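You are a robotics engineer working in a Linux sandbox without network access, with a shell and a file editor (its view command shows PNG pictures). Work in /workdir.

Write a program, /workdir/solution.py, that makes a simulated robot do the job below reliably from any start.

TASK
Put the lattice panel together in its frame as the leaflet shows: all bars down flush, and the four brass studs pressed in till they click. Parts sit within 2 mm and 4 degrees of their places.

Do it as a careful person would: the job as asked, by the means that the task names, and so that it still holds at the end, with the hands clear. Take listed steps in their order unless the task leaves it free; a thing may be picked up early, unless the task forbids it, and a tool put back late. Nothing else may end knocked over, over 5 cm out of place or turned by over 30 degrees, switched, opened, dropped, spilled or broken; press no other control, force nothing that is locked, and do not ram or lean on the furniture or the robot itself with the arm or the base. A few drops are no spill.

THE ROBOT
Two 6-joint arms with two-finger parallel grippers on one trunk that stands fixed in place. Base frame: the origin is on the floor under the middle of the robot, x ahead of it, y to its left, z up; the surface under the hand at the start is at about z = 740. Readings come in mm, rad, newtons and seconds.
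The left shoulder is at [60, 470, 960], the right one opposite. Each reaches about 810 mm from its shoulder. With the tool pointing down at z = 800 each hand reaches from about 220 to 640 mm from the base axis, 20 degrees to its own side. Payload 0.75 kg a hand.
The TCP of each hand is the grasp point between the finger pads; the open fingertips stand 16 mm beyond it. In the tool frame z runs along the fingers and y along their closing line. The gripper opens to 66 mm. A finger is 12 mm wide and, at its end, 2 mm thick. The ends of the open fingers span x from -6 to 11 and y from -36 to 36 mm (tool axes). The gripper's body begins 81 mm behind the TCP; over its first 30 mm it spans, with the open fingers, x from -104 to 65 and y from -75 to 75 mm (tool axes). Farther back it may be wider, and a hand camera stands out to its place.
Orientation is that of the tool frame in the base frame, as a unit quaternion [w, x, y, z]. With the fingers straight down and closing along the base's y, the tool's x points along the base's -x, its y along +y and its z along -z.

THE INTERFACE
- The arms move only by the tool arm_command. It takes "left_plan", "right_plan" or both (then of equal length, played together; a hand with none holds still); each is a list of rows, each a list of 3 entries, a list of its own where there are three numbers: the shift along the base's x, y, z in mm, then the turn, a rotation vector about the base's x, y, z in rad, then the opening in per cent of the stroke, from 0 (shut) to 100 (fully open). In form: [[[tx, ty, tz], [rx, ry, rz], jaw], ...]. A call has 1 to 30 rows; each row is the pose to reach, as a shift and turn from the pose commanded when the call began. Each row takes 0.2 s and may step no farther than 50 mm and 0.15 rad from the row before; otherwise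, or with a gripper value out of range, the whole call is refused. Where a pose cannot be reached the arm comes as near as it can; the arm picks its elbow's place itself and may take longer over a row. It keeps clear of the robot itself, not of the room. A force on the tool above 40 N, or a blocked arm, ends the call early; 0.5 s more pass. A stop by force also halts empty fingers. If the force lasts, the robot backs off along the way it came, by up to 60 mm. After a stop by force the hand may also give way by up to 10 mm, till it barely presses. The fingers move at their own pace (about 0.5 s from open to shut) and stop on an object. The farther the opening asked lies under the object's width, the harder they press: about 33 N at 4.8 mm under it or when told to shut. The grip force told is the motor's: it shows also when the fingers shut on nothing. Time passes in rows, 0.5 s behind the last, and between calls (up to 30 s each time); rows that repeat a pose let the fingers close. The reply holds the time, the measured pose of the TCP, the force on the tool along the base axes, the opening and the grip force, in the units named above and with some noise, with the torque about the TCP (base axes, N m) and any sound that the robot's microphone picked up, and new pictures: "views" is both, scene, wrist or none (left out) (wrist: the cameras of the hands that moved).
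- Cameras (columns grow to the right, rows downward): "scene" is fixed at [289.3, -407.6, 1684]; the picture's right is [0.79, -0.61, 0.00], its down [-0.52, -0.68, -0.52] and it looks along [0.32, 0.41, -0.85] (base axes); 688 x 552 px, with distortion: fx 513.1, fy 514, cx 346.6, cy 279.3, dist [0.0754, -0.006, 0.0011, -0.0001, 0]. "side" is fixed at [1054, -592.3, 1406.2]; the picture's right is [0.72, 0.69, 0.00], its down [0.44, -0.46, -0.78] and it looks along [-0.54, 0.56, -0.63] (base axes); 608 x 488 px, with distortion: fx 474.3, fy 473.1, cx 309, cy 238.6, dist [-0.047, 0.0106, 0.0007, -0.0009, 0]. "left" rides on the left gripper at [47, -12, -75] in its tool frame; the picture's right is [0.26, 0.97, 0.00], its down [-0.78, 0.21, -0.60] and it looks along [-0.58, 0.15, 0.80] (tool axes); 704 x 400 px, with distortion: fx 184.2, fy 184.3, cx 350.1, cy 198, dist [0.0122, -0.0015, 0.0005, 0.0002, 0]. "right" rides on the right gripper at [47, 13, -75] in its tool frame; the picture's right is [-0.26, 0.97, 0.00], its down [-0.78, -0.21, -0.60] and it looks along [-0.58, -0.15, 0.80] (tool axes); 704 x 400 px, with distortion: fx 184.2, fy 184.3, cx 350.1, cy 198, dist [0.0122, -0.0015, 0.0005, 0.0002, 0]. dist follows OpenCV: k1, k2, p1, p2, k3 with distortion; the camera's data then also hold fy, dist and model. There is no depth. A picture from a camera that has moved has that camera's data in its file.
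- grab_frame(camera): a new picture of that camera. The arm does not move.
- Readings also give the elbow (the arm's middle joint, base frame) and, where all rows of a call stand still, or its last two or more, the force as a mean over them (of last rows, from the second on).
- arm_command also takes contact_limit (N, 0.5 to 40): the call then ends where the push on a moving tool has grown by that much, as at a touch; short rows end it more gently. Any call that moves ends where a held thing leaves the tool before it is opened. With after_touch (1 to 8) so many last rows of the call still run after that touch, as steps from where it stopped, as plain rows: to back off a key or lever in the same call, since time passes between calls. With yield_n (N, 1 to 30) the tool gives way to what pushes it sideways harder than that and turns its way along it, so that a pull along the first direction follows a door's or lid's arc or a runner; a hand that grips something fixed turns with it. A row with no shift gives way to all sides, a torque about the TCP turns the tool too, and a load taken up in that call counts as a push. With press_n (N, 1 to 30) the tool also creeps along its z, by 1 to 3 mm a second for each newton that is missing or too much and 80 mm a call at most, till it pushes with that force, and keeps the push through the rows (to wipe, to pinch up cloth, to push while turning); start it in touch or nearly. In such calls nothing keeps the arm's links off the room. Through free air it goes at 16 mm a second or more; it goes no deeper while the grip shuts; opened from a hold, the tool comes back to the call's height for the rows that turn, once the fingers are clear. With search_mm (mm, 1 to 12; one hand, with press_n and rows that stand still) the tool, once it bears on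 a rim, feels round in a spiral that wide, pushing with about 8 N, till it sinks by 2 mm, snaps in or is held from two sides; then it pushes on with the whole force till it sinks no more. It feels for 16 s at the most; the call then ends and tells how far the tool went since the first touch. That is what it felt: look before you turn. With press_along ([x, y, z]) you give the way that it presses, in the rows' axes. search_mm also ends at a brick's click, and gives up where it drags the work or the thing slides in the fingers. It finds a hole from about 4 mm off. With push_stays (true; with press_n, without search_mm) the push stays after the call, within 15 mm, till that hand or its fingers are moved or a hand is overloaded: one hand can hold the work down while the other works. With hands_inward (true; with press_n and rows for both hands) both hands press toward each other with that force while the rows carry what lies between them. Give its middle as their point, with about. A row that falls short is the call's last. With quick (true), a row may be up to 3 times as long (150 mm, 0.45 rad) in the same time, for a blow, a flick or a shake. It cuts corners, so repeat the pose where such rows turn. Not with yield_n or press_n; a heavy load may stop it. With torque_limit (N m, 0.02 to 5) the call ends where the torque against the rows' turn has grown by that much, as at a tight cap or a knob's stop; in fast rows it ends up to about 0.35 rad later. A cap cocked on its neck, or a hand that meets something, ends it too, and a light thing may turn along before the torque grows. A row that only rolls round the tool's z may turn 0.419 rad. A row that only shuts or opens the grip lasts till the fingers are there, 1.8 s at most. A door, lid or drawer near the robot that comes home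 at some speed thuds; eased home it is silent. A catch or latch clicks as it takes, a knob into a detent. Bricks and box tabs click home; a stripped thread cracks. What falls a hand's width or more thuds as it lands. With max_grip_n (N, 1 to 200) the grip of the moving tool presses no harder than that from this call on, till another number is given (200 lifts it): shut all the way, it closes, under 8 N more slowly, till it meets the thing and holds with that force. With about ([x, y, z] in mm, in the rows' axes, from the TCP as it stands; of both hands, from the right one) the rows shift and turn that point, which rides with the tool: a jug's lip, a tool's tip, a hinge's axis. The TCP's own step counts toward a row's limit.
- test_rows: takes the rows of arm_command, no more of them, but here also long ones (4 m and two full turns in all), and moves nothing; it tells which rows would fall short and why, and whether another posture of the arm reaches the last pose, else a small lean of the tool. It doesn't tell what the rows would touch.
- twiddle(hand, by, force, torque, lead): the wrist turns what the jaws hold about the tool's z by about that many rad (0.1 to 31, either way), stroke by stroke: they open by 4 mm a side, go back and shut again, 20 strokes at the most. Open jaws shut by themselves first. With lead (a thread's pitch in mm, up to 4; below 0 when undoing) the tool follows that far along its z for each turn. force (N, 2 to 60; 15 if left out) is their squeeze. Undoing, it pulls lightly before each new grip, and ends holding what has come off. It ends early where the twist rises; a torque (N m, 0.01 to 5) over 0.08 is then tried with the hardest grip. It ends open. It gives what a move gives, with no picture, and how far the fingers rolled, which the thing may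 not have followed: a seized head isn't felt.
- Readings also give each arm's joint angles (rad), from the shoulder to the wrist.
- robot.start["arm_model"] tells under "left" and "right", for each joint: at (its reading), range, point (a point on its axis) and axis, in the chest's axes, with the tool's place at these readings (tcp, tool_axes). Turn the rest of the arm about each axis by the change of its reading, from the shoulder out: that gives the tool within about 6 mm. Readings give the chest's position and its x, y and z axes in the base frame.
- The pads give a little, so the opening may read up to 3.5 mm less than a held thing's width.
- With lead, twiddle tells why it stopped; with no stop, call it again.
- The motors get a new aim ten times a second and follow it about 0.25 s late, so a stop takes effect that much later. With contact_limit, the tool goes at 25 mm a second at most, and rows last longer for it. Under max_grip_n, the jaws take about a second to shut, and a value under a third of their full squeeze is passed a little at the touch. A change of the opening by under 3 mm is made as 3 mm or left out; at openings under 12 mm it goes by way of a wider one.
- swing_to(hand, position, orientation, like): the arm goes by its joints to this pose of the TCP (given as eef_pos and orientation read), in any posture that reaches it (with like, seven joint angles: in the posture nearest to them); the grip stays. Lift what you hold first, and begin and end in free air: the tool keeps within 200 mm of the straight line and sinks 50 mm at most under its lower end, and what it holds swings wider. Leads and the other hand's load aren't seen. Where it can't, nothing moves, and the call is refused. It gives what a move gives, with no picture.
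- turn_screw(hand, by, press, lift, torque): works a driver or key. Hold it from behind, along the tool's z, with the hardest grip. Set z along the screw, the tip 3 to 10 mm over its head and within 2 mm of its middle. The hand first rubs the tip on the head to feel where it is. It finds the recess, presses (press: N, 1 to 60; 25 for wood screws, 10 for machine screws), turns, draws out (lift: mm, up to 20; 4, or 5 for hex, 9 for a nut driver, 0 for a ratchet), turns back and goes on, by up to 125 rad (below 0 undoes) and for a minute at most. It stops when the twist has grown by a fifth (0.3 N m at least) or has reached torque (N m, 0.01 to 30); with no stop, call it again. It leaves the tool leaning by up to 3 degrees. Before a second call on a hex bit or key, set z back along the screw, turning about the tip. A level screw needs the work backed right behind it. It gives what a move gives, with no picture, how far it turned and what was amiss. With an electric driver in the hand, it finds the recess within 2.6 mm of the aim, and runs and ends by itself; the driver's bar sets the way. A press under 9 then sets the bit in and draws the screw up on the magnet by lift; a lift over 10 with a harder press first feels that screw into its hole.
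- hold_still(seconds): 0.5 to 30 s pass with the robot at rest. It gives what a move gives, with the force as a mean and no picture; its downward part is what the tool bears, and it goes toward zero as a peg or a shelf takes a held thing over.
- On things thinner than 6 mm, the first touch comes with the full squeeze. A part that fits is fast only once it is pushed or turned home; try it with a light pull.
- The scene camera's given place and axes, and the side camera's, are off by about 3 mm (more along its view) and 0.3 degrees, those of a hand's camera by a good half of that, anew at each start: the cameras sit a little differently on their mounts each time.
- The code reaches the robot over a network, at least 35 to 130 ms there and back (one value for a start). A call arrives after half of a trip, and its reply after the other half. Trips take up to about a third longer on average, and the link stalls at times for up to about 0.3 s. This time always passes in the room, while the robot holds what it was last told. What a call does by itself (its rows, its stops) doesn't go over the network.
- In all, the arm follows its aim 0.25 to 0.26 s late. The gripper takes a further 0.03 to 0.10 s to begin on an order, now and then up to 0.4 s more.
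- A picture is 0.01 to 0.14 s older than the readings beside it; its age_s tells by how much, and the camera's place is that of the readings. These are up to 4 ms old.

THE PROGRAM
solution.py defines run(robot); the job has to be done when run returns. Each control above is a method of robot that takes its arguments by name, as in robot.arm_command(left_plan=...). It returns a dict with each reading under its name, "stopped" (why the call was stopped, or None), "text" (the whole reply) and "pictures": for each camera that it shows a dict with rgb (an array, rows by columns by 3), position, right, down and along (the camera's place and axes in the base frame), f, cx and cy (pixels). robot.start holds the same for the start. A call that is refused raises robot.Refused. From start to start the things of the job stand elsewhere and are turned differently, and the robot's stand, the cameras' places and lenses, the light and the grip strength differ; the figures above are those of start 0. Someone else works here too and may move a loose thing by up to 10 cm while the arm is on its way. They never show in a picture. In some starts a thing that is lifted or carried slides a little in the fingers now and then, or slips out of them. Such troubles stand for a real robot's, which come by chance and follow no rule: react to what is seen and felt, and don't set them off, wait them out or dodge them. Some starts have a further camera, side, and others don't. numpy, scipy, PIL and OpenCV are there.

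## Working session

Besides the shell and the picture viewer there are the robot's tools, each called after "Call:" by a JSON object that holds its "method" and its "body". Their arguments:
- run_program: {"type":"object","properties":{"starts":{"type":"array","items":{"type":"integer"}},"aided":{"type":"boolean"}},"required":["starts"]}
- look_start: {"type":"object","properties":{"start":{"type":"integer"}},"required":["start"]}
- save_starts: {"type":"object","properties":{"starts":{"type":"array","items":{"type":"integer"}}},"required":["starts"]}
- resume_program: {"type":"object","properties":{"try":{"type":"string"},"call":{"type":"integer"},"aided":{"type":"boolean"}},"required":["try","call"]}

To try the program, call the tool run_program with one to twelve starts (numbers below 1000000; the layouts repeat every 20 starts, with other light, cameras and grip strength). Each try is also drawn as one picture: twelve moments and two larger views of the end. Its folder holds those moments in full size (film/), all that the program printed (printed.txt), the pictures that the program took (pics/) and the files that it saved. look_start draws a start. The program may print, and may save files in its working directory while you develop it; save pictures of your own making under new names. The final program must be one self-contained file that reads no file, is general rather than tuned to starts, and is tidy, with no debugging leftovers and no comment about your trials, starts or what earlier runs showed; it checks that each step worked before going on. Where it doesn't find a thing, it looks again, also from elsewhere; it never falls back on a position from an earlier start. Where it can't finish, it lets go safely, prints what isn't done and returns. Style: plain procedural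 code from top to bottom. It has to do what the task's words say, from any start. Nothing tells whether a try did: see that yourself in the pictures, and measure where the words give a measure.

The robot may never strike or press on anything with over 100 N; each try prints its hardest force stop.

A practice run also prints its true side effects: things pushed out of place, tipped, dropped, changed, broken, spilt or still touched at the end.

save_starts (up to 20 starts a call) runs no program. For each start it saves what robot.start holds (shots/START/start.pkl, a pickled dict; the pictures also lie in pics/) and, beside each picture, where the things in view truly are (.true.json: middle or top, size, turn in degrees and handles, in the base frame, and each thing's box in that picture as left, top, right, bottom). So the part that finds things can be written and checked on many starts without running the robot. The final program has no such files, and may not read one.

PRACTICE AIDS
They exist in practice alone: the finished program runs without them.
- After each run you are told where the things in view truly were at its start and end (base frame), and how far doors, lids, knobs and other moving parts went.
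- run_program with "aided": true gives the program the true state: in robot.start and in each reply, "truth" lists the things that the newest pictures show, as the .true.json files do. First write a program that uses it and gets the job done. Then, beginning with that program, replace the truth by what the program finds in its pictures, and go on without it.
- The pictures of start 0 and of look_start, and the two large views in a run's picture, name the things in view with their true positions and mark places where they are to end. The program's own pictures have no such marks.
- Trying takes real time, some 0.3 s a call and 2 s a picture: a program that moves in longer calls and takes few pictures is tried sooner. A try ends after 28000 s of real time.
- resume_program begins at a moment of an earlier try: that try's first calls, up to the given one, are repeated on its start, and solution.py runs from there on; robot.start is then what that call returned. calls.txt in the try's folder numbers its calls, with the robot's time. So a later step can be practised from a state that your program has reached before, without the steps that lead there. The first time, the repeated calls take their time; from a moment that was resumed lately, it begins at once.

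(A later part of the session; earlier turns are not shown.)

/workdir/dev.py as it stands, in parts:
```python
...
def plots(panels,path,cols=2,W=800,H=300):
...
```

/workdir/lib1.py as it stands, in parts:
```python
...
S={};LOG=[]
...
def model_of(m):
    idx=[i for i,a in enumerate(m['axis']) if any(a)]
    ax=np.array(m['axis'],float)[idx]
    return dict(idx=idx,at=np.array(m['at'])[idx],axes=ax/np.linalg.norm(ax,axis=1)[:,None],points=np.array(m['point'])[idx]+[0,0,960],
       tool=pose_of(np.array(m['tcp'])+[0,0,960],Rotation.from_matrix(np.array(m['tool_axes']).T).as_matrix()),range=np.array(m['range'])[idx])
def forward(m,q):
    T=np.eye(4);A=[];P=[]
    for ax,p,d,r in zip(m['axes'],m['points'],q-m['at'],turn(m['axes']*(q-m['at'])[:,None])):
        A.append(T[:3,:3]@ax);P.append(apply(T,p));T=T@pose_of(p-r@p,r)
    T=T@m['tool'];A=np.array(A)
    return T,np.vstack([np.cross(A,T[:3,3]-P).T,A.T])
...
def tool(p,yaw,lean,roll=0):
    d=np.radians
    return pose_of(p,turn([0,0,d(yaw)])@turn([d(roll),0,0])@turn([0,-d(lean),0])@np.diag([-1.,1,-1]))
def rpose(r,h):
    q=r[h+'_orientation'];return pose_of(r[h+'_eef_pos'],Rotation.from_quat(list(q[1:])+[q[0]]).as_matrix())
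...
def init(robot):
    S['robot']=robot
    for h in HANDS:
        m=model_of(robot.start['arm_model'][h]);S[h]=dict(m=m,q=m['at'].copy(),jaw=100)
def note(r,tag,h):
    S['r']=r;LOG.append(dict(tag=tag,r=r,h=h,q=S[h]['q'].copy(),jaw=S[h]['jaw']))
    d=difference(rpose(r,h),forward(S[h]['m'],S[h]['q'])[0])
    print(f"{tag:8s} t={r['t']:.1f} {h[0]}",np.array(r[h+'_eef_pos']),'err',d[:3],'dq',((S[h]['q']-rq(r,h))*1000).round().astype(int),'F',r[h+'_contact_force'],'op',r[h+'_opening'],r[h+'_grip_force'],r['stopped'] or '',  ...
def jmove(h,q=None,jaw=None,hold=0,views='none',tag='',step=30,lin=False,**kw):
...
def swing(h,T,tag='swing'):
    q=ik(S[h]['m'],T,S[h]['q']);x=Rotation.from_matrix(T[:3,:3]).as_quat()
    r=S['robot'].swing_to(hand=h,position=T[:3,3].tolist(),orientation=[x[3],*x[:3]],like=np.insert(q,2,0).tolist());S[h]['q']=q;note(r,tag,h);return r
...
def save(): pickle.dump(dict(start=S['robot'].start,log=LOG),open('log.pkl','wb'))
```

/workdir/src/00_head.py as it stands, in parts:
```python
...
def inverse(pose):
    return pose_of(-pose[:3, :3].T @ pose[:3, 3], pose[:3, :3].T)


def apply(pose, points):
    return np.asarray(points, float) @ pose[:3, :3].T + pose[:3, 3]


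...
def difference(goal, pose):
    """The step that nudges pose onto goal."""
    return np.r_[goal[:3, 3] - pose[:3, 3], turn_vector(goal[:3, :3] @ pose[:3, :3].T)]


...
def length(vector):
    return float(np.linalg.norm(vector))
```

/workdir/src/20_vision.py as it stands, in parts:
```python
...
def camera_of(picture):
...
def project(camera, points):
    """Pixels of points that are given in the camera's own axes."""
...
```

View /workdir/pics/a.png

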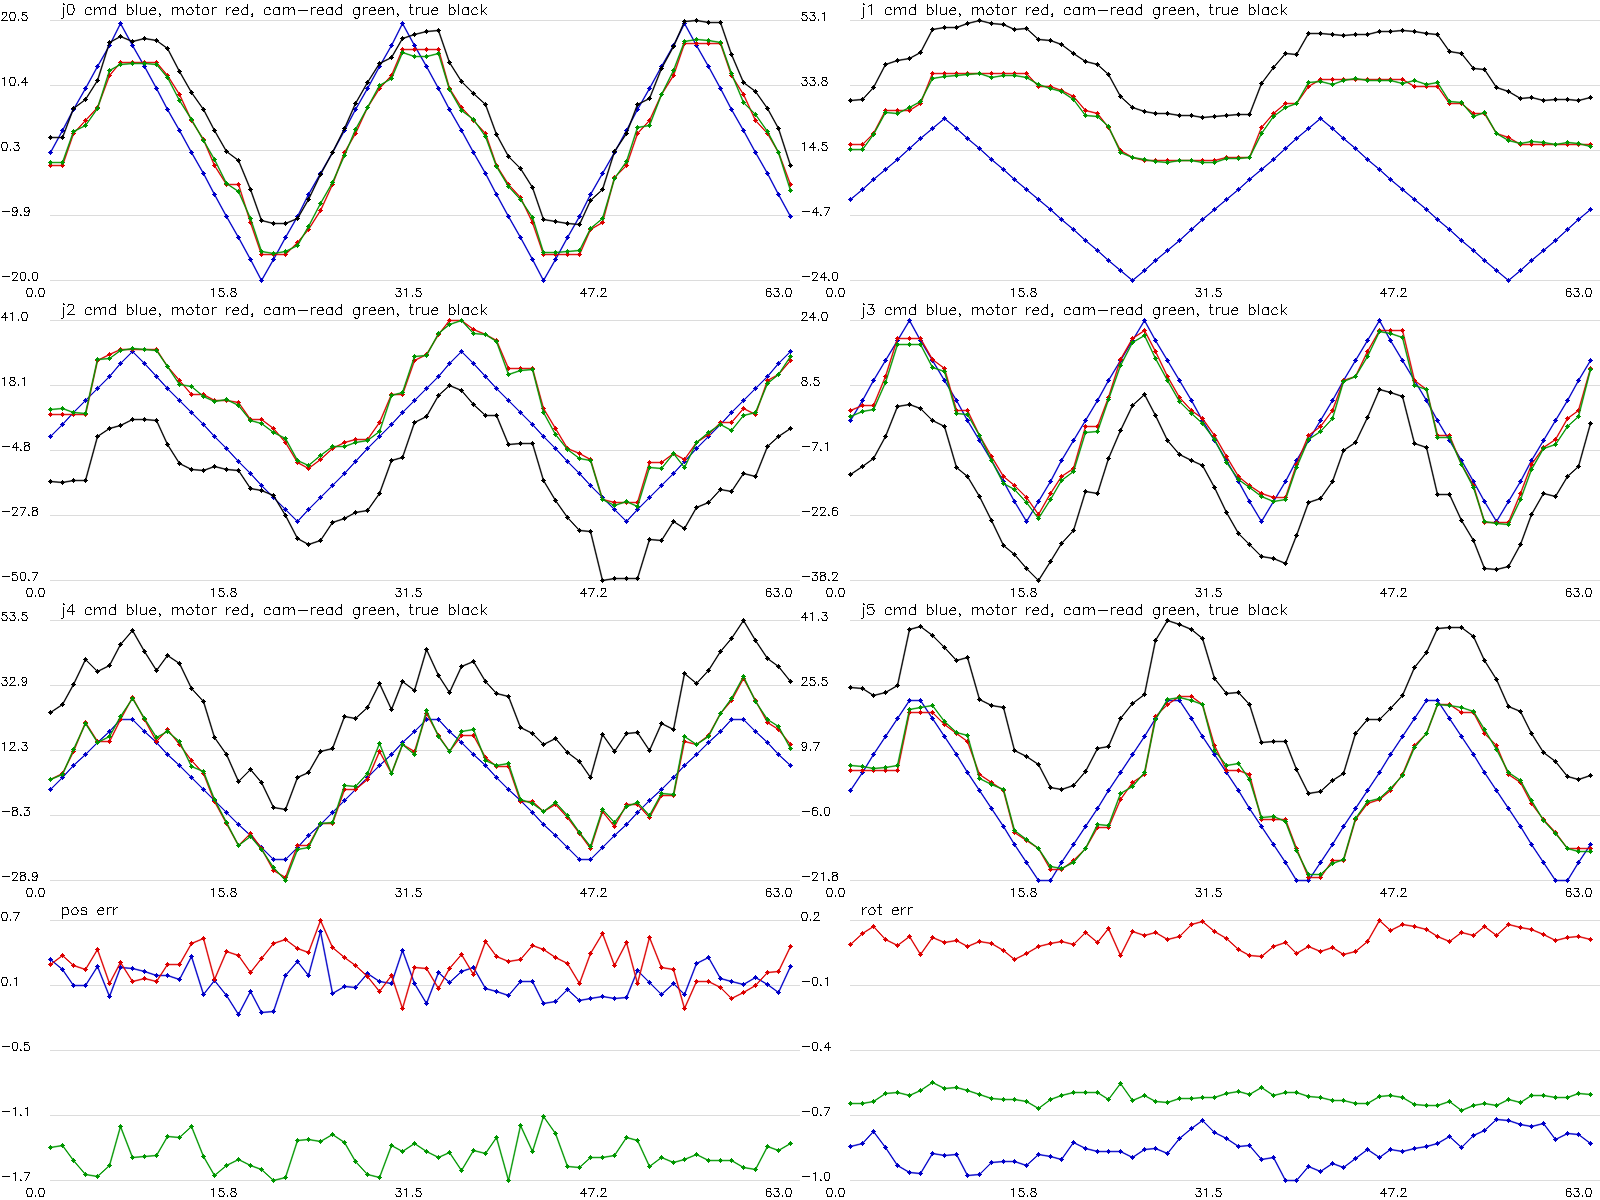

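```bash
cd /workdir; sed -i 's|    print(f"{tag:8s} t=|    tr(f"{tag:8s} t=|' lib1.py; cat >> lib1.py <<'E'
def tr(*a):
    with open('trace.txt','a') as f: print(*a,file=f)
E
cat > exp3.py <<'E'
def run(robot):
    init(robot);t0=time.time()
    try:
        h='right'
        T=tool([520,-50,835],50,15)
        swing(h,T);q0=S[h]['q'].copy()
        for k in range(20): jmove(h,tag='zero')
        for k in range(20): note(robot.hold_still(seconds=.5),'still',h)
        for j in (0,1,2,4):
            for k in list(range(1,16))+list(range(14,-16,-1))+list(range(-14,1)):
                q=q0.copy();q[j]+=k*(1e-3 if j in(0,4) else 2e-3)
                jmove(h,q,tag='j%d'%j)
        for k in range(20):
            jmove(h,q0+np.array([-30,-50,50,30,30,30])*1e-3,tag='away');jmove(h,q0,tag='ret',hold=1)
        print(time.time()-t0)
    finally: save()
E
cat src/00_head.py lib1.py exp3.py > solution.py
```

```text
(no output)
```

Call:
{"method": "run_program", "body": {"starts": [2]}}

```text
start 2: the program ran to its end; ended at 273 s after 321 calls; force stops 0; side effects: none; picture: runs/006_start2/film.png
truly, at the start (base frame, mm): long teak bar middle [605.0, -189.0, 752.0], turned -1.0 degrees; long teak bar middle [550.0, -237.0, 752.0], turned 0.0 degrees; long teak bar middle [612.0, -274.0, 752.0], turned 0.0 degrees; long teak bar middle [629.0, -329.0, 752.0], turned -2.0 degrees; short ash bar middle [437.0, 404.0, 752.0], turned -115.0 degrees; short ash bar middle [523.0, 422.0, 752.0], turned -94.0 degrees; short ash bar middle [564.0, 364.0, 752.0], turned -90.0 degrees; short ash bar middle [606.0, 379.0, 752.0], turned -97.0 degrees; short ash bar middle [664.0, 355.0, 752.0], turned -87.0 degrees; short ash bar middle [702.0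, 376.0, 752.0], turned -89.0 degrees; brass stud middle [509.0, -380.0, 758.0], turned -90.0 degrees; brass stud middle [561.0, -380.0, 758.0], turned -90.0 degrees; brass stud middle [613.0, -380.0, 758.0], turned -90.0 degrees; brass stud middle [665.0, -380.0, 758.0], turned -90.0 degrees; tool tray middle [395.0, -700.0, 757.0], turned -90.0 degrees; pocket level middle [467.0, -700.0, 760.0], turned -87.0 degrees
truly, at the end (base frame, mm): long teak bar middle [605.0, -189.0, 752.0], turned -1.0 degrees; long teak bar middle [550.0, -237.0, 752.0], turned 0.0 degrees; long teak bar middle [612.0, -274.0, 752.0], turned 0.0 degrees; long teak bar middle [629.0, -329.0, 752.0], turned -2.0 degrees; short ash bar middle [437.0, 404.0, 752.0], turned -115.0 degrees; short ash bar middle [523.0, 422.0, 752.0], turned -94.0 degrees; short ash bar middle [564.0, 364.0, 752.0], turned -90.0 degrees; short ash bar middle [606.0, 379.0, 752.0], turned -97.0 degrees; short ash bar middle [664.0, 355.0, 752.0], turned -87.0 degrees; short ash bar middle [702.0, 376.0, 752.0], turned -89.0 degrees; brass stud middle [509.0, -380.0, 758.0], turned -90.0 degrees; brass stud middle [561.0, -380.0, 758.0], turned -90.0 degrees; brass stud middle [613.0, -380.0, 758.0], turned -90.0 degrees; brass stud middle [665.0, -380.0, 758.0], turned -90.0 degrees; lattice frame middle [572.0, 40.0, 752.0], turned -90.0 degrees; leaflet middle [832.0, 81.0, 873.0], turned -92.0 degrees
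322.49595975875854
```

```bash
cd /workdir; cat > an4.py <<'E'
from dev import *
exec(open('lib1.py').read())
L=pickle.load(open(sorted(glob.glob('runs/*/log.pkl'))[-1],'rb'));h='right';m=model_of(L['start']['arm_model'][h])
G=[e for e in L['log'] if e['tag']!='away'];q0=G[0]['q']
qc=np.array([e['q']-q0 for e in G])*1000;qm=np.array([np.array(e['r'][h+'_joint angles'])[m['idx']]-q0 for e in G])*1000
P=np.array([e['r'][h+'_eef_pos'] for e in G]);P-=P[0]
plots([('j%d'%j,[qc[:,j],qm[:,j]]) for j in range(6)]+[('pos',list(P.T))],'pics/a.png',cols=1,W=1600,H=210)
E
python3 an4.py
```

```text
(no output)
```

View /workdir/pics/a.png

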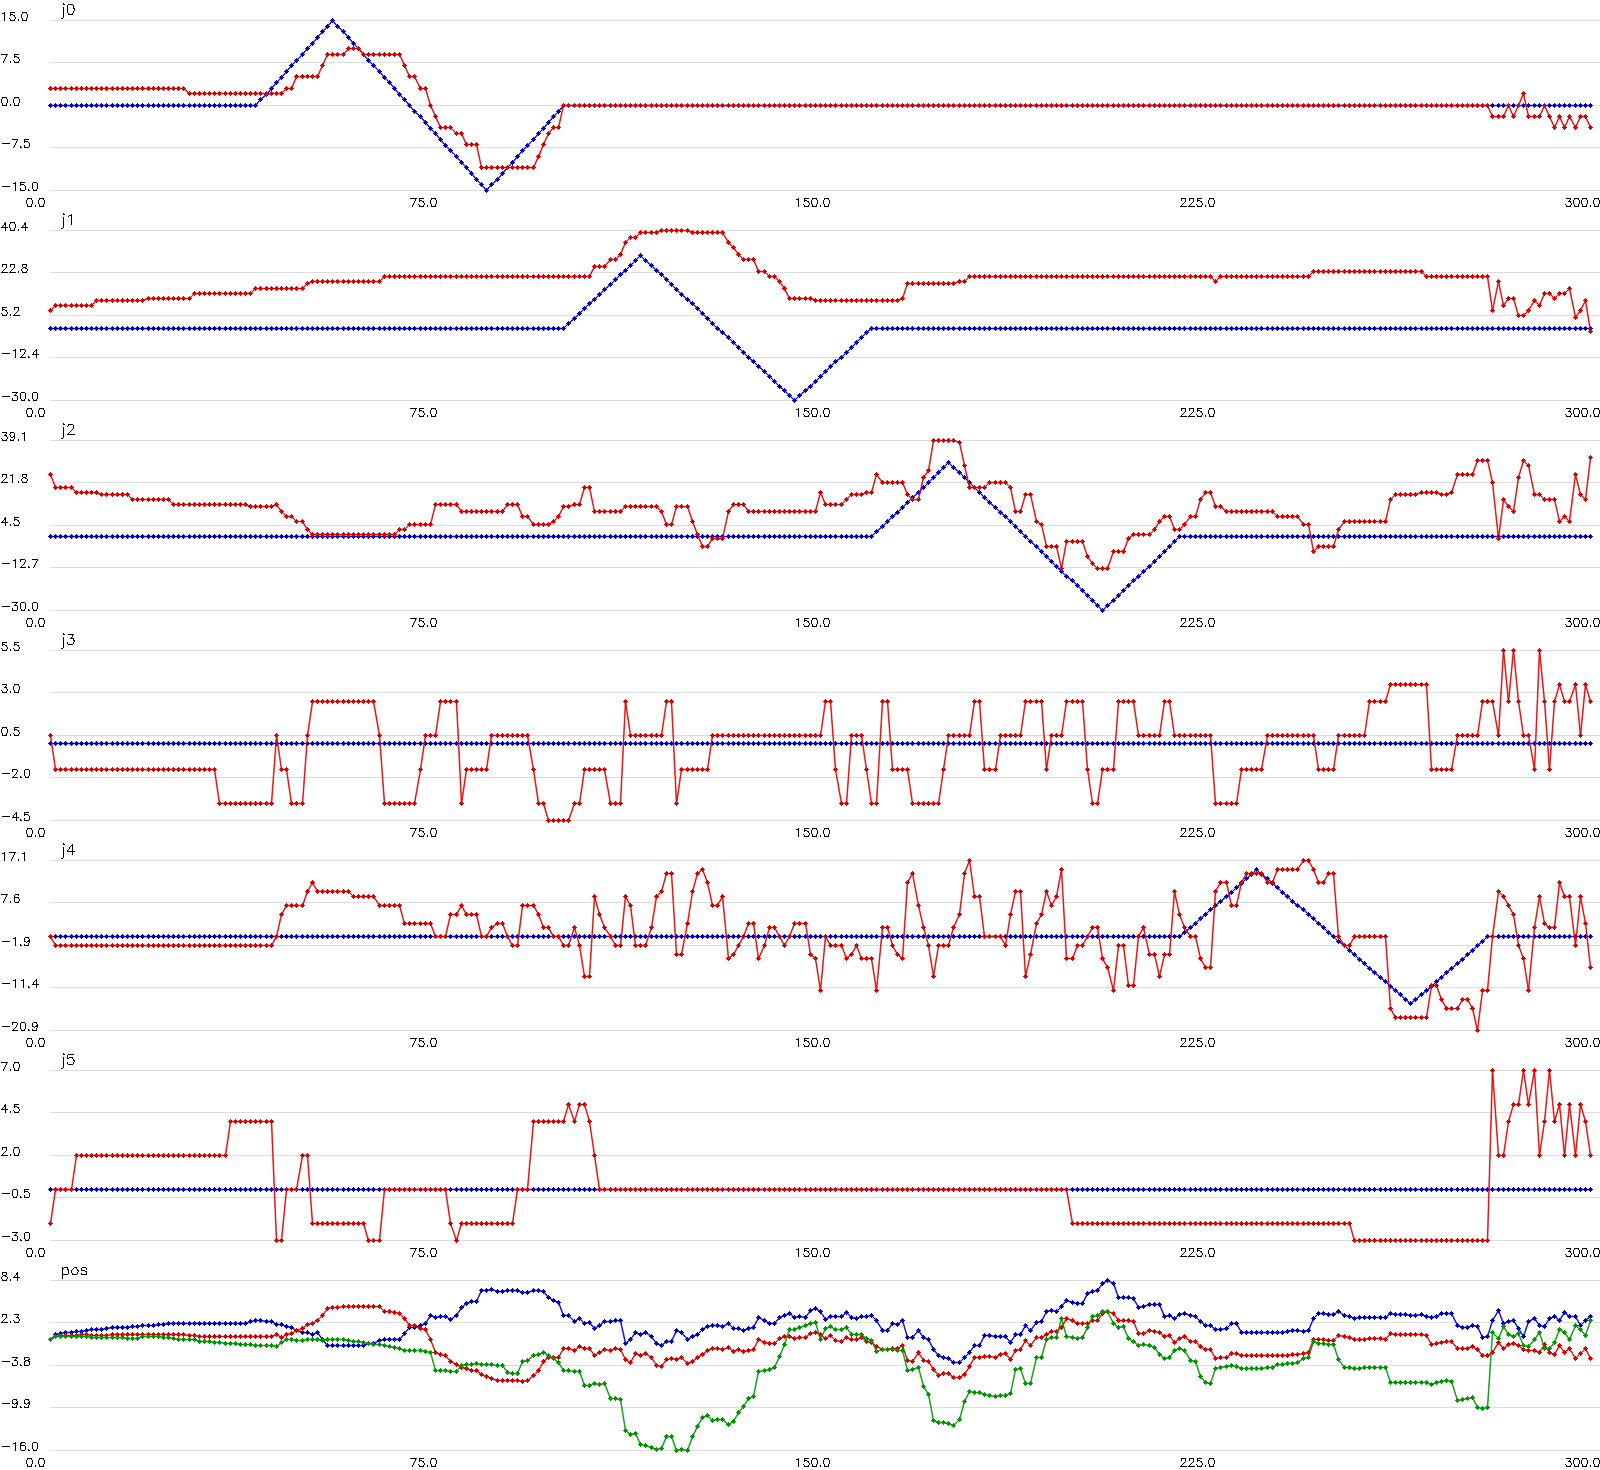

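```bash
cd /workdir; cat >> an4.py <<'E'
Pc=np.array([forward(m,e['q'])[0][:3,3] for e in G])
for i in list(range(38,75))+list(range(222,262)):
    e=G[i];d=difference(rpose(e['r'],h),forward(m,e['q'])[0])
    print(i,e['tag'],'%.2f'%length(Pc[i]-Pc[i-1]),qc[i].round().astype(int)[[0,4]],(qm[i]-qc[i]).round().astype(int),d[:3],np.array(e['r'][h+'_contact_force']).round().astype(int))
R=[difference(rpose(e['r'],h),forward(m,e['q'])[0]) for e in G if e['tag']=='ret'];print(np.std(R,0)*[1,1,1,1000,1000,1000]); print(qm[-20:].std(0))
E
python3 an4.py
```

```text
38 still 0.00 [0 0] [ 2 14 13 -4 -2  4] [ -4.4  -2.8 -13.6] [-2 -2  0]
39 still 0.00 [0 0] [ 2 14 12 -4 -2  4] [ -4.2  -2.7 -13.6] [-3 -2  0]
40 still 0.00 [0 0] [ 2 16 12 -4 -2  4] [ -4.1  -2.7 -13.7] [-2 -3  1]
41 j0 0.62 [1 0] [ 1 16 12 -4 -2  4] [ -3.7  -3.2 -13.7] [0 0 0]
42 j0 0.62 [2 0] [ 0 16 12 -4 -2  4] [ -3.4  -3.6 -13.8] [ 0 -1  0]
43 j0 0.62 [3 0] [-1 16 12 -4 -2  4] [ -2.9  -4.2 -13.8] [1 0 0]
44 j0 0.62 [4 0] [-2 16 13  0  0 -3] [ -2.9  -4.2 -13.9] [-4 -3  0]
45 j0 0.62 [5 0] [-3 16 10 -2  5 -3] [ -2.5  -5.2 -13.3] [-9 -8  0]
46 j0 0.62 [6 0] [-3 16  8 -2  7  0] [ -2.4  -5.2 -12.9] [-10  -9   0]
47 j0 0.62 [7 0] [-4 16  8 -4  7  0] [ -2.   -5.5 -12.9] [-8 -8  1]
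48 j0 0.62 [8 0] [-3 16  6 -4  7  0] [ -2.1  -5.6 -13. ] [-9 -8  1]
49 j0 0.62 [9 0] [-4 16  6 -4  7  2] [ -1.9  -5.7 -13. ] [-9 -8  0]
50 j0 0.62 [10  0] [-5 18  3  0 10  2] [ -1.6  -5.6 -12.9] [-9 -9  2]
51 j0 0.62 [11  0] [-6 19  1  2 12 -2] [ -1.4  -5.8 -12.9] [-9 -8  0]
52 j0 0.62 [12  0] [-7 19  1  2 10 -2] [ -0.7  -6.  -12.9] [ 0 -1  0]
53 j0 0.62 [13  0] [-6 19  1  2 10 -2] [ -1.2  -5.6 -13. ] [-6 -5  1]
54 j0 0.62 [14  0] [-5 19  1  2 10 -2] [ -1.7  -5.1 -12.8] [-5 -5  0]
55 j0 0.62 [15  0] [-6 19  1  2 10 -2] [ -1.2  -5.5 -12.8] [-4 -4  1]
56 j0 0.62 [14  0] [-5 19  1  2 10 -2] [ -1.8  -5.  -12.9] [-3 -4  1]
57 j0 0.62 [13  0] [-4 19  1  2 10 -2] [ -2.2  -4.4 -12.9] [-3 -4  1]
58 j0 0.62 [12  0] [-2 19  1  2 10 -2] [ -2.6  -4.  -13. ] [-1 -2  1]
59 j0 0.62 [11  0] [-1 19  1  2  9 -2] [ -3.   -3.4 -13.1] [0 0 1]
60 j0 0.62 [10  0] [ 0 19  1  2  9 -2] [ -3.4  -3.  -13.2] [0 2 2]
61 j0 0.62 [9 0] [ 0 19  1  2  9 -2] [ -3.9  -2.5 -13.3] [1 1 2]
62 j0 0.62 [8 0] [ 1 19  1  2  9 -3] [ -4.   -2.1 -13.5] [1 2 1]
63 j0 0.62 [7 0] [ 2 19  1  2  9 -3] [ -4.4  -1.6 -13.6] [2 2 1]
64 j0 0.62 [6 0] [ 3 19  1  0  7 -3] [ -4.4  -1.3 -13.6] [1 2 0]
65 j0 0.62 [5 0] [ 4 21  1 -4  7  0] [ -4.7  -1.5 -13.8] [ 0 -1  0]
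66 j0 0.62 [4 0] [ 5 21  1 -4  7  0] [ -5.1  -1.  -13.9] [-2 -1  1]
67 j0 0.62 [3 0] [ 6 21  1 -4  7  0] [ -5.5  -0.7 -14. ] [2 2 1]
68 j0 0.62 [2 0] [ 7 21  3 -4  7  0] [ -6.   -0.3 -14.1] [2 2 1]
69 j0 0.62 [1 0] [ 6 21  3 -4  3  0] [ -5.5  -0.7 -14.4] [4 4 2]
70 j0 0.62 [0 0] [ 5 21  5 -4  3  0] [ -5.1  -1.1 -14.4] [1 1 1]
71 j0 0.62 [-1  0] [ 6 21  5 -4  3  0] [ -5.5  -0.7 -14.5] [1 1 0]
72 j0 0.62 [-2  0] [ 5 21  5 -2  3  0] [ -5.6  -0.7 -14.5] [4 3 1]
73 j0 0.62 [-3  0] [ 6 21  5  0  3  0] [ -5.7  -0.3 -14.6] [4 4 1]
74 j0 0.62 [-4  0] [ 4 21  5  0  3  0] [ -5.   -1.4 -14.7] [2 2 0]
222 j4 0.20 [0 2] [ 0 21  8  0 -2 -2] [ -3.   -3.1 -15.8] [6 4 0]
223 j4 0.20 [0 3] [ 0 21  8  0 -3 -2] [ -3.   -3.1 -15.8] [5 5 1]
224 j4 0.20 [0 4] [ 0 21 15  0 -9 -2] [ -3.6  -3.7 -18. ] [ 7  6 -1]
225 j4 0.20 [0 5] [  0  21  18   0 -12  -2] [ -4.   -4.  -18.8] [8 6 0]
226 j4 0.20 [0 6] [  0  21  18   0 -13  -2] [ -3.8  -3.8 -18.9] [7 6 0]
227 j4 0.20 [0 7] [ 0 19 12 -4  3 -2] [ -4.3  -5.  -16.6] [-8 -7  0]
228 j4 0.20 [0 8] [ 0 21 12 -4  4 -2] [ -4.1  -4.8 -16.5] [-7 -7 -1]
229 j4 0.20 [0 9] [ 0 21 10 -4  3 -2] [ -3.9  -4.7 -16.3] [-5 -5  0]
230 j4 0.20 [ 0 10] [ 0 21 10 -4 -3 -2] [ -3.   -3.9 -16.1] [3 3 1]
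231 j4 0.20 [ 0 11] [ 0 21 10 -4 -4 -2] [ -2.9  -3.8 -16.2] [4 2 0]
232 j4 0.20 [ 0 12] [ 0 21 10 -2  0 -2] [ -3.9  -4.  -16.4] [-2 -1  0]
233 j4 0.20 [ 0 13] [ 0 21 10 -2  1 -2] [ -3.9  -3.9 -16.4] [-2 -2 -1]
234 j4 0.20 [ 0 14] [ 0 21 10 -2  0 -2] [ -3.7  -3.7 -16.3] [0 0 0]
235 j4 0.20 [ 0 15] [ 0 21 10 -2 -1 -2] [ -3.6  -3.6 -16.3] [1 1 0]
236 j4 0.20 [ 0 14] [ 0 21 10 -2  0 -2] [ -3.7  -3.7 -16.3] [ 0  1 -1]
237 j4 0.20 [ 0 13] [ 0 21 10  0 -1 -2] [ -3.8  -3.8 -16.3] [1 2 1]
238 j4 0.20 [ 0 12] [ 0 21 10  0  0 -2] [ -3.9  -3.9 -16.3] [-2 -1  0]
239 j4 0.20 [ 0 11] [ 0 21  8  0  4 -2] [ -4.2  -4.1 -16. ] [-7 -7  0]
240 j4 0.20 [ 0 10] [ 0 21  8  0  5 -2] [ -4.2  -4.1 -16. ] [-5 -5  0]
241 j4 0.20 [0 9] [ 0 21  8  0  6 -2] [ -4.3  -4.3 -15.8] [-6 -5  0]
242 j4 0.20 [0 8] [ 0 21  8  0  7 -2] [ -4.3  -4.3 -15.9] [-6 -6  0]
243 j4 0.20 [0 7] [ 0 21  8  0  8 -2] [ -4.5  -4.4 -15.8] [-6 -5  0]
244 j4 0.20 [0 6] [ 0 21  5  0 11 -2] [ -4.7  -4.4 -15.3] [-8 -8  0]
245 j4 0.20 [0 5] [ 0 21  5  0 12 -2] [ -4.8  -4.5 -15.2] [-7 -8  1]
246 j4 0.20 [0 4] [ 0 23 -6  0 11 -2] [ -3.1  -2.7 -12.9] [2 2 2]
247 j4 0.20 [0 3] [ 0 23 -4 -2  9 -2] [ -2.6  -2.7 -13.2] [-1 -2  2]
248 j4 0.20 [0 2] [ 0 23 -4 -2 10 -2] [ -2.7  -2.8 -13.4] [-2 -2  1]
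249 j4 0.20 [0 1] [ 0 23 -4 -2 13 -2] [ -3.1  -3.2 -13.5] [-3 -2  1]
250 j4 0.20 [0 0] [ 0 23 -4 -2 14 -2] [ -3.2  -3.3 -13.6] [-4 -2  1]
251 j4 0.20 [ 0 -1] [ 0 23  3  0  1 -2] [ -2.9  -2.7 -15.8] [6 5 0]
252 j4 0.20 [ 0 -2] [ 0 23  6  0  0 -2] [ -3.6  -3.1 -17. ] [6 4 0]
253 j4 0.20 [ 0 -3] [ 0 23  6  0  1 -2] [ -3.8  -3.3 -17.1] [6 6 0]
254 j4 0.20 [ 0 -4] [ 0 23  6  0  4 -3] [ -4.3  -3.6 -17.2] [-4 -3  0]
255 j4 0.20 [ 0 -5] [ 0 23  6  0  5 -3] [ -4.3  -3.7 -17.3] [-4 -2 -1]
256 j4 0.20 [ 0 -6] [ 0 23  6  0  6 -3] [ -4.5  -3.9 -17.2] [-4 -3 -1]
257 j4 0.20 [ 0 -7] [ 0 23  6  2  7 -3] [ -4.6  -3.9 -17.3] [1 1 1]
258 j4 0.20 [ 0 -8] [ 0 23  6  2  8 -3] [ -4.8  -4.  -17.3] [0 0 0]
259 j4 0.20 [ 0 -9] [ 0 23  6  2  9 -3] [ -4.9  -4.1 -17.4] [ 0  0 -1]
260 j4 0.20 [  0 -10] [ 0 23  6  2 10 -3] [ -5.1  -4.4 -17.4] [-1  0 -1]
261 j4 0.20 [  0 -11] [ 0 23 15  3 -5 -3] [ -4.7  -3.7 -19.6] [8 7 0]
[0.8 0.6 1.1 2.1 2.3 2. ]
[1.5 4.8 8.5 2.  6.2 1.8]
```

```bash
cd /workdir; ls runs/005_start1/pics/*.png | head -16 | tr '\n' ' '; python3 - <<'E'
import pickle,cv2,numpy as np
L=pickle.load(open('runs/005_start1/log.pkl','rb'))
ims=[e['r']['pictures'][e['h']]['rgb'][:,:,::-1] for e in L['log'] if e['tag']=='jaw']
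ims=[(255*(i/255.)**.6).astype(np.uint8) for i in ims]
cv2.imwrite('pics/a.png',np.vstack([np.hstack([ims[k],ims[5+k]]) for k in (0,2,3,4)]))
E
```

```text
runs/005_start1/pics/000_left.png runs/005_start1/pics/000_right.png runs/005_start1/pics/000_scene.png runs/005_start1/pics/000_side.png runs/005_start1/pics/002_left.png runs/005_start1/pics/003_left.png runs/005_start1/pics/004_left.png runs/005_start1/pics/006_left.png runs/005_start1/pics/007_left.png runs/005_start1/pics/011_right.png runs/005_start1/pics/012_right.png runs/005_start1/pics/013_right.png runs/005_start1/pics/015_right.png runs/005_start1/pics/016_right.png runs/005_start1/pics/020_right.png runs/005_start1/pics/021_right.png 
```

View /workdir/pics/a.png

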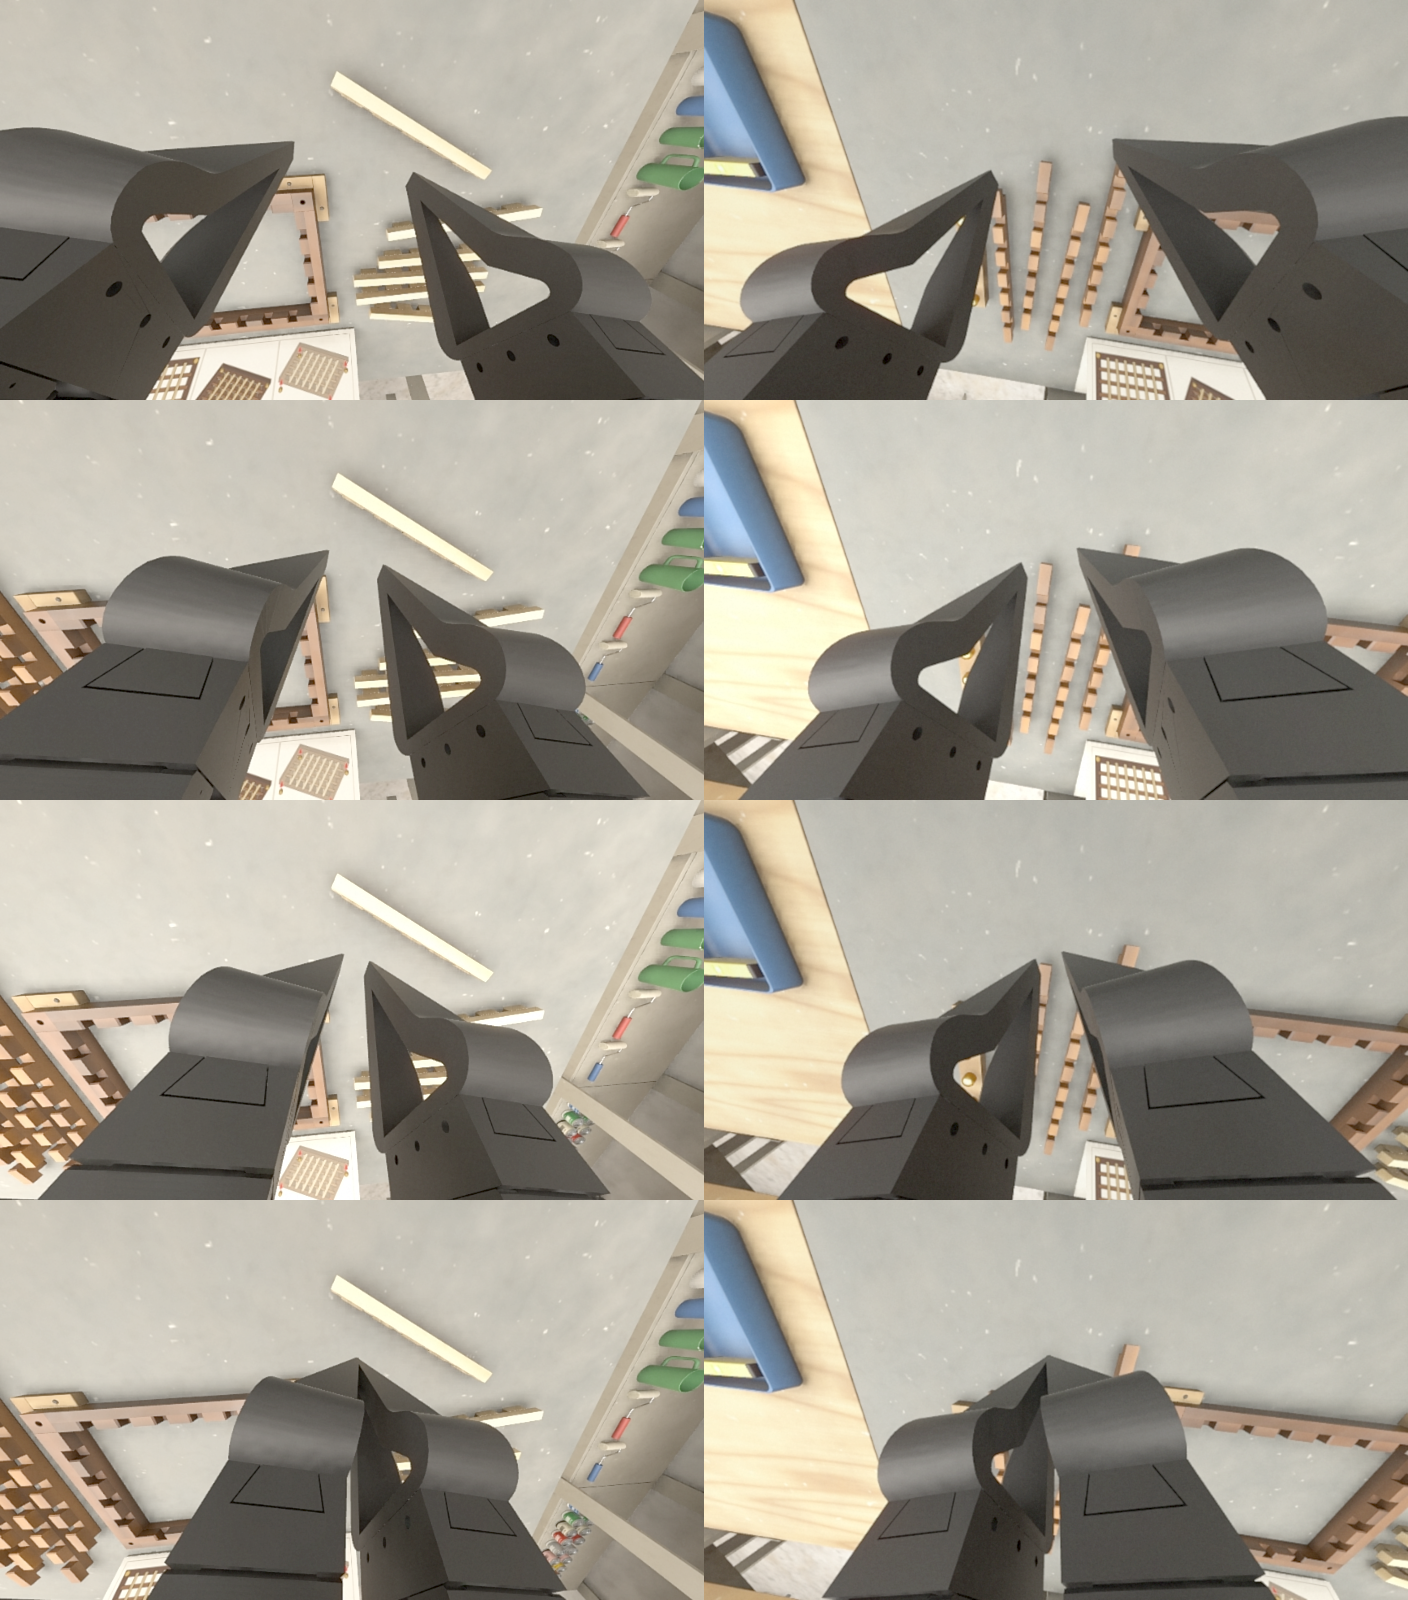

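```bash
cd /workdir; cat > an5.py <<'E'
from dev import *
from scipy.optimize import least_squares, minimize
exec(open('lib1.py').read())
L=pickle.load(open('runs/005_start1/log.pkl','rb'))
E=[e for e in L['log'] if e['tag']=='jaw']
cams=[];mounts=[]
for e in E:
    p=e['r']['pictures'][e['h']];c=camera_of(p);c['op']=e['r'][e['h']+'_opening'];c['h']=e['h'];c['rgb']=p['rgb']
    c['pose']=inverse(rpose(e['r'],e['h']))@c['pose'];cams.append(c)
    raw=cv2.GaussianBlur(p['rgb'].astype(np.float32),(0,0),.7)
    m=((raw.max(2)<95)&(np.ptp(raw,axis=2)<14)).astype(np.uint8);m=cv2.morphologyEx(m,cv2.MORPH_OPEN,np.ones((2,2)))
    n,lab=cv2.connectedComponents(m);keep=np.unique(lab[-1]);m=np.isin(lab,keep[keep>0]).astype(np.uint8)
    cs,_=cv2.findContours(m,cv2.RETR_EXTERNAL,cv2.CHAIN_APPROX_NONE);m=np.zeros_like(m);cv2.drawContours(m,cs,-1,1,-1);c['m']=m
def tri(obs,side):
    f=lambda x:np.concatenate([project(cams[i],apply(inverse(cams[i]['pose']),[x[0],side*(x[1]+cams[i]['op']/2),x[2]]))-uv for i,uv in obs])
    r=least_squares(f,[5,5,0]);return r.x,np.abs(r.fun).max()
for n,o,s in [('tipout',[(0,(413,172)),(2,(384,165)),(3,(370,162))],1),('tipin',[(0,(406,187)),(2,(378,179)),(3,(365,176))],1),
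  ('Atip',[(0,(294,141)),(2,(329,150)),(3,(344,154))],-1),('Atip2',[(0,(294,158)),(2,(328,166))],-1),
  ('inner',[(0,(447,355)),(2,(400,349)),(3,(377,345))],1),('bump',[(0,(585,246)),(2,(522,231)),(3,(495,224))],1),
  ('bumpout',[(0,(651,300)),(2,(586,290)),(3,(553,284))],1),('junc',[(0,(640,318)),(2,(576,310)),(3,(545,308))],1),
  ('Ajunc',[(2,(105,242)),(3,(171,252)),(4,(231,260))],-1),('Abase',[(3,(68,361)),(4,(165,366))],-1),('Ajin',[(0,(112,243)),(2,(250,260)),(3,(302,267))],-1)]:
    print(n,*tri(o,s))
def render(c,pieces):
    m=np.zeros((400,704),np.uint8)
    for side in(1,-1):
        for P in pieces:
            Q=apply(inverse(c['pose']),(P+[0,c['op']/2,0])*[1,side,1]);Q=Q[Q[:,2]>3]
            cv2.fillConvexPoly(m,cv2.convexHull(project(c,Q).round().astype(np.int32)),1)
    return m
x0=np.array([[6,0,16],[6,3,16],[-6,0,16],[-6,3,16],[13,0,-33],[13,20,-33],[-13,0,-33],[-13,12,-33],
 [13,3,-30],[13,16,-27],[13,24,-33],[13,25,-42],[13,3,-42],[-13,3,-30],[-13,16,-27],[-13,24,-33],[-13,25,-42],[-13,0,-42],
 [13,2,-42],[13,25,-42],[-13,0,-42],[-13,25,-42],[30,2,-70],[30,25,-70],[-13,2,-70],[-13,25,-70]],float)
parts=lambda x:[x[:8],x[8:18],x[18:]]
cost=lambda x:sum(int((render(c,parts(x))!=c['m']).sum()) for c in cams)+2*np.abs(x-x0).sum()
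x=x0.copy();best=cost(x)
for step in(4,2,2,1,1,.5,.5):
    for i in range(len(x)):
        for j in range(3):
            for s in(step,-step):
                while True:
                    y=x.copy();y[i,j]+=s;k=cost(y)
                    if k<best:x,best=y,k
                    else:break
    print(step,best)
print(x.tolist())
ims=[]
for c in cams:
    im=c['rgb'][:,:,::-1].copy();cs,_=cv2.findContours(render(c,parts(x)),cv2.RETR_LIST,cv2.CHAIN_APPROX_NONE);cv2.drawContours(im,cs,-1,(0,255,255),1);ims.append(im)
cv2.imwrite('pics/a.png',np.vstack([np.hstack([ims[k],ims[5+k]]) for k in (0,3)]))
print(cams[0]['pose'].round(3).tolist(),cams[5]['pose'].round(3).tolist())
E
python3 an5.py
```

```text
tipout [ 6.3  3.2 19.8] 0.5126463896614268
tipin [-2.7  2.9 18.5] 0.8258451829667877
Atip [ 8.2 -1.7 17.1] 0.4304254824699001
Atip2 [-0.5 -2.7 16.2] 0.017672635039332363
inner [-23.6   8.7 -55. ] 1.6979210908851883
bump [ 26.7  19.5 -44.8] 1.8162580039002023
bumpout [ 23.4  27.9 -55.5] 1.1452560459765664
junc [ 18.4  29.4 -57.2] 2.900207267528174
Ajunc [ 20.7  23.1 -58.8] 1.2288836067872353
Abase [ 20.6  23.3 -70.1] 0.8292857071525077
Ajin [ 19.    6.  -57.5] 1.3932940009062236
4 168540.0
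2 119897.0
2 105425.0
1 96222.0
1 92616.0
0.5 90950.0
0.5 90629.0
[[6.0, 2.5, 18.0], [-1.5, 1.0, 16.0], [-6.0, 3.0, 16.0], [-6.0, 3.0, 16.0], [23.0, 3.5, -34.0], [23.0, 28.0, -51.0], [-6.0, 2.0, -26.5], [-43.0, 16.0, -114.0], [13.0, 3.0, -29.0], [13.0, 16.0, -27.0], [20.5, 36.5, -37.0], [13.0, 25.0, -42.0], [18.5, 3.5, -34.0], [-18.5, 5.0, -29.0], [-13.0, 16.0, -27.0], [-13.0, 24.0, -33.0], [26.5, 26.5, -53.5], [-19.5, 6.0, -58.5], [12.5, 7.5, -42.0], [26.5, 7.0, -44.0], [-14.0, 11.0, -41.0], [-13.0, 25.0, -42.0], [4.0, 2.0, -95.5], [21.0, 25.0, -68.0], [-24.0, 7.0, -92.0], [7.5, 29.5, -84.0]]
[[0.258, -0.774, -0.578, 47.234], [0.966, 0.207, 0.155, -12.342], [-0.0, -0.598, 0.801, -74.711], [0.0, 0.0, 0.0, 1.0]] [[-0.254, -0.774, -0.58, 46.965], [0.967, -0.203, -0.153, 12.649], [0.0, -0.599, 0.8, -75.783], [0.0, 0.0, 0.0, 1.0]]
```

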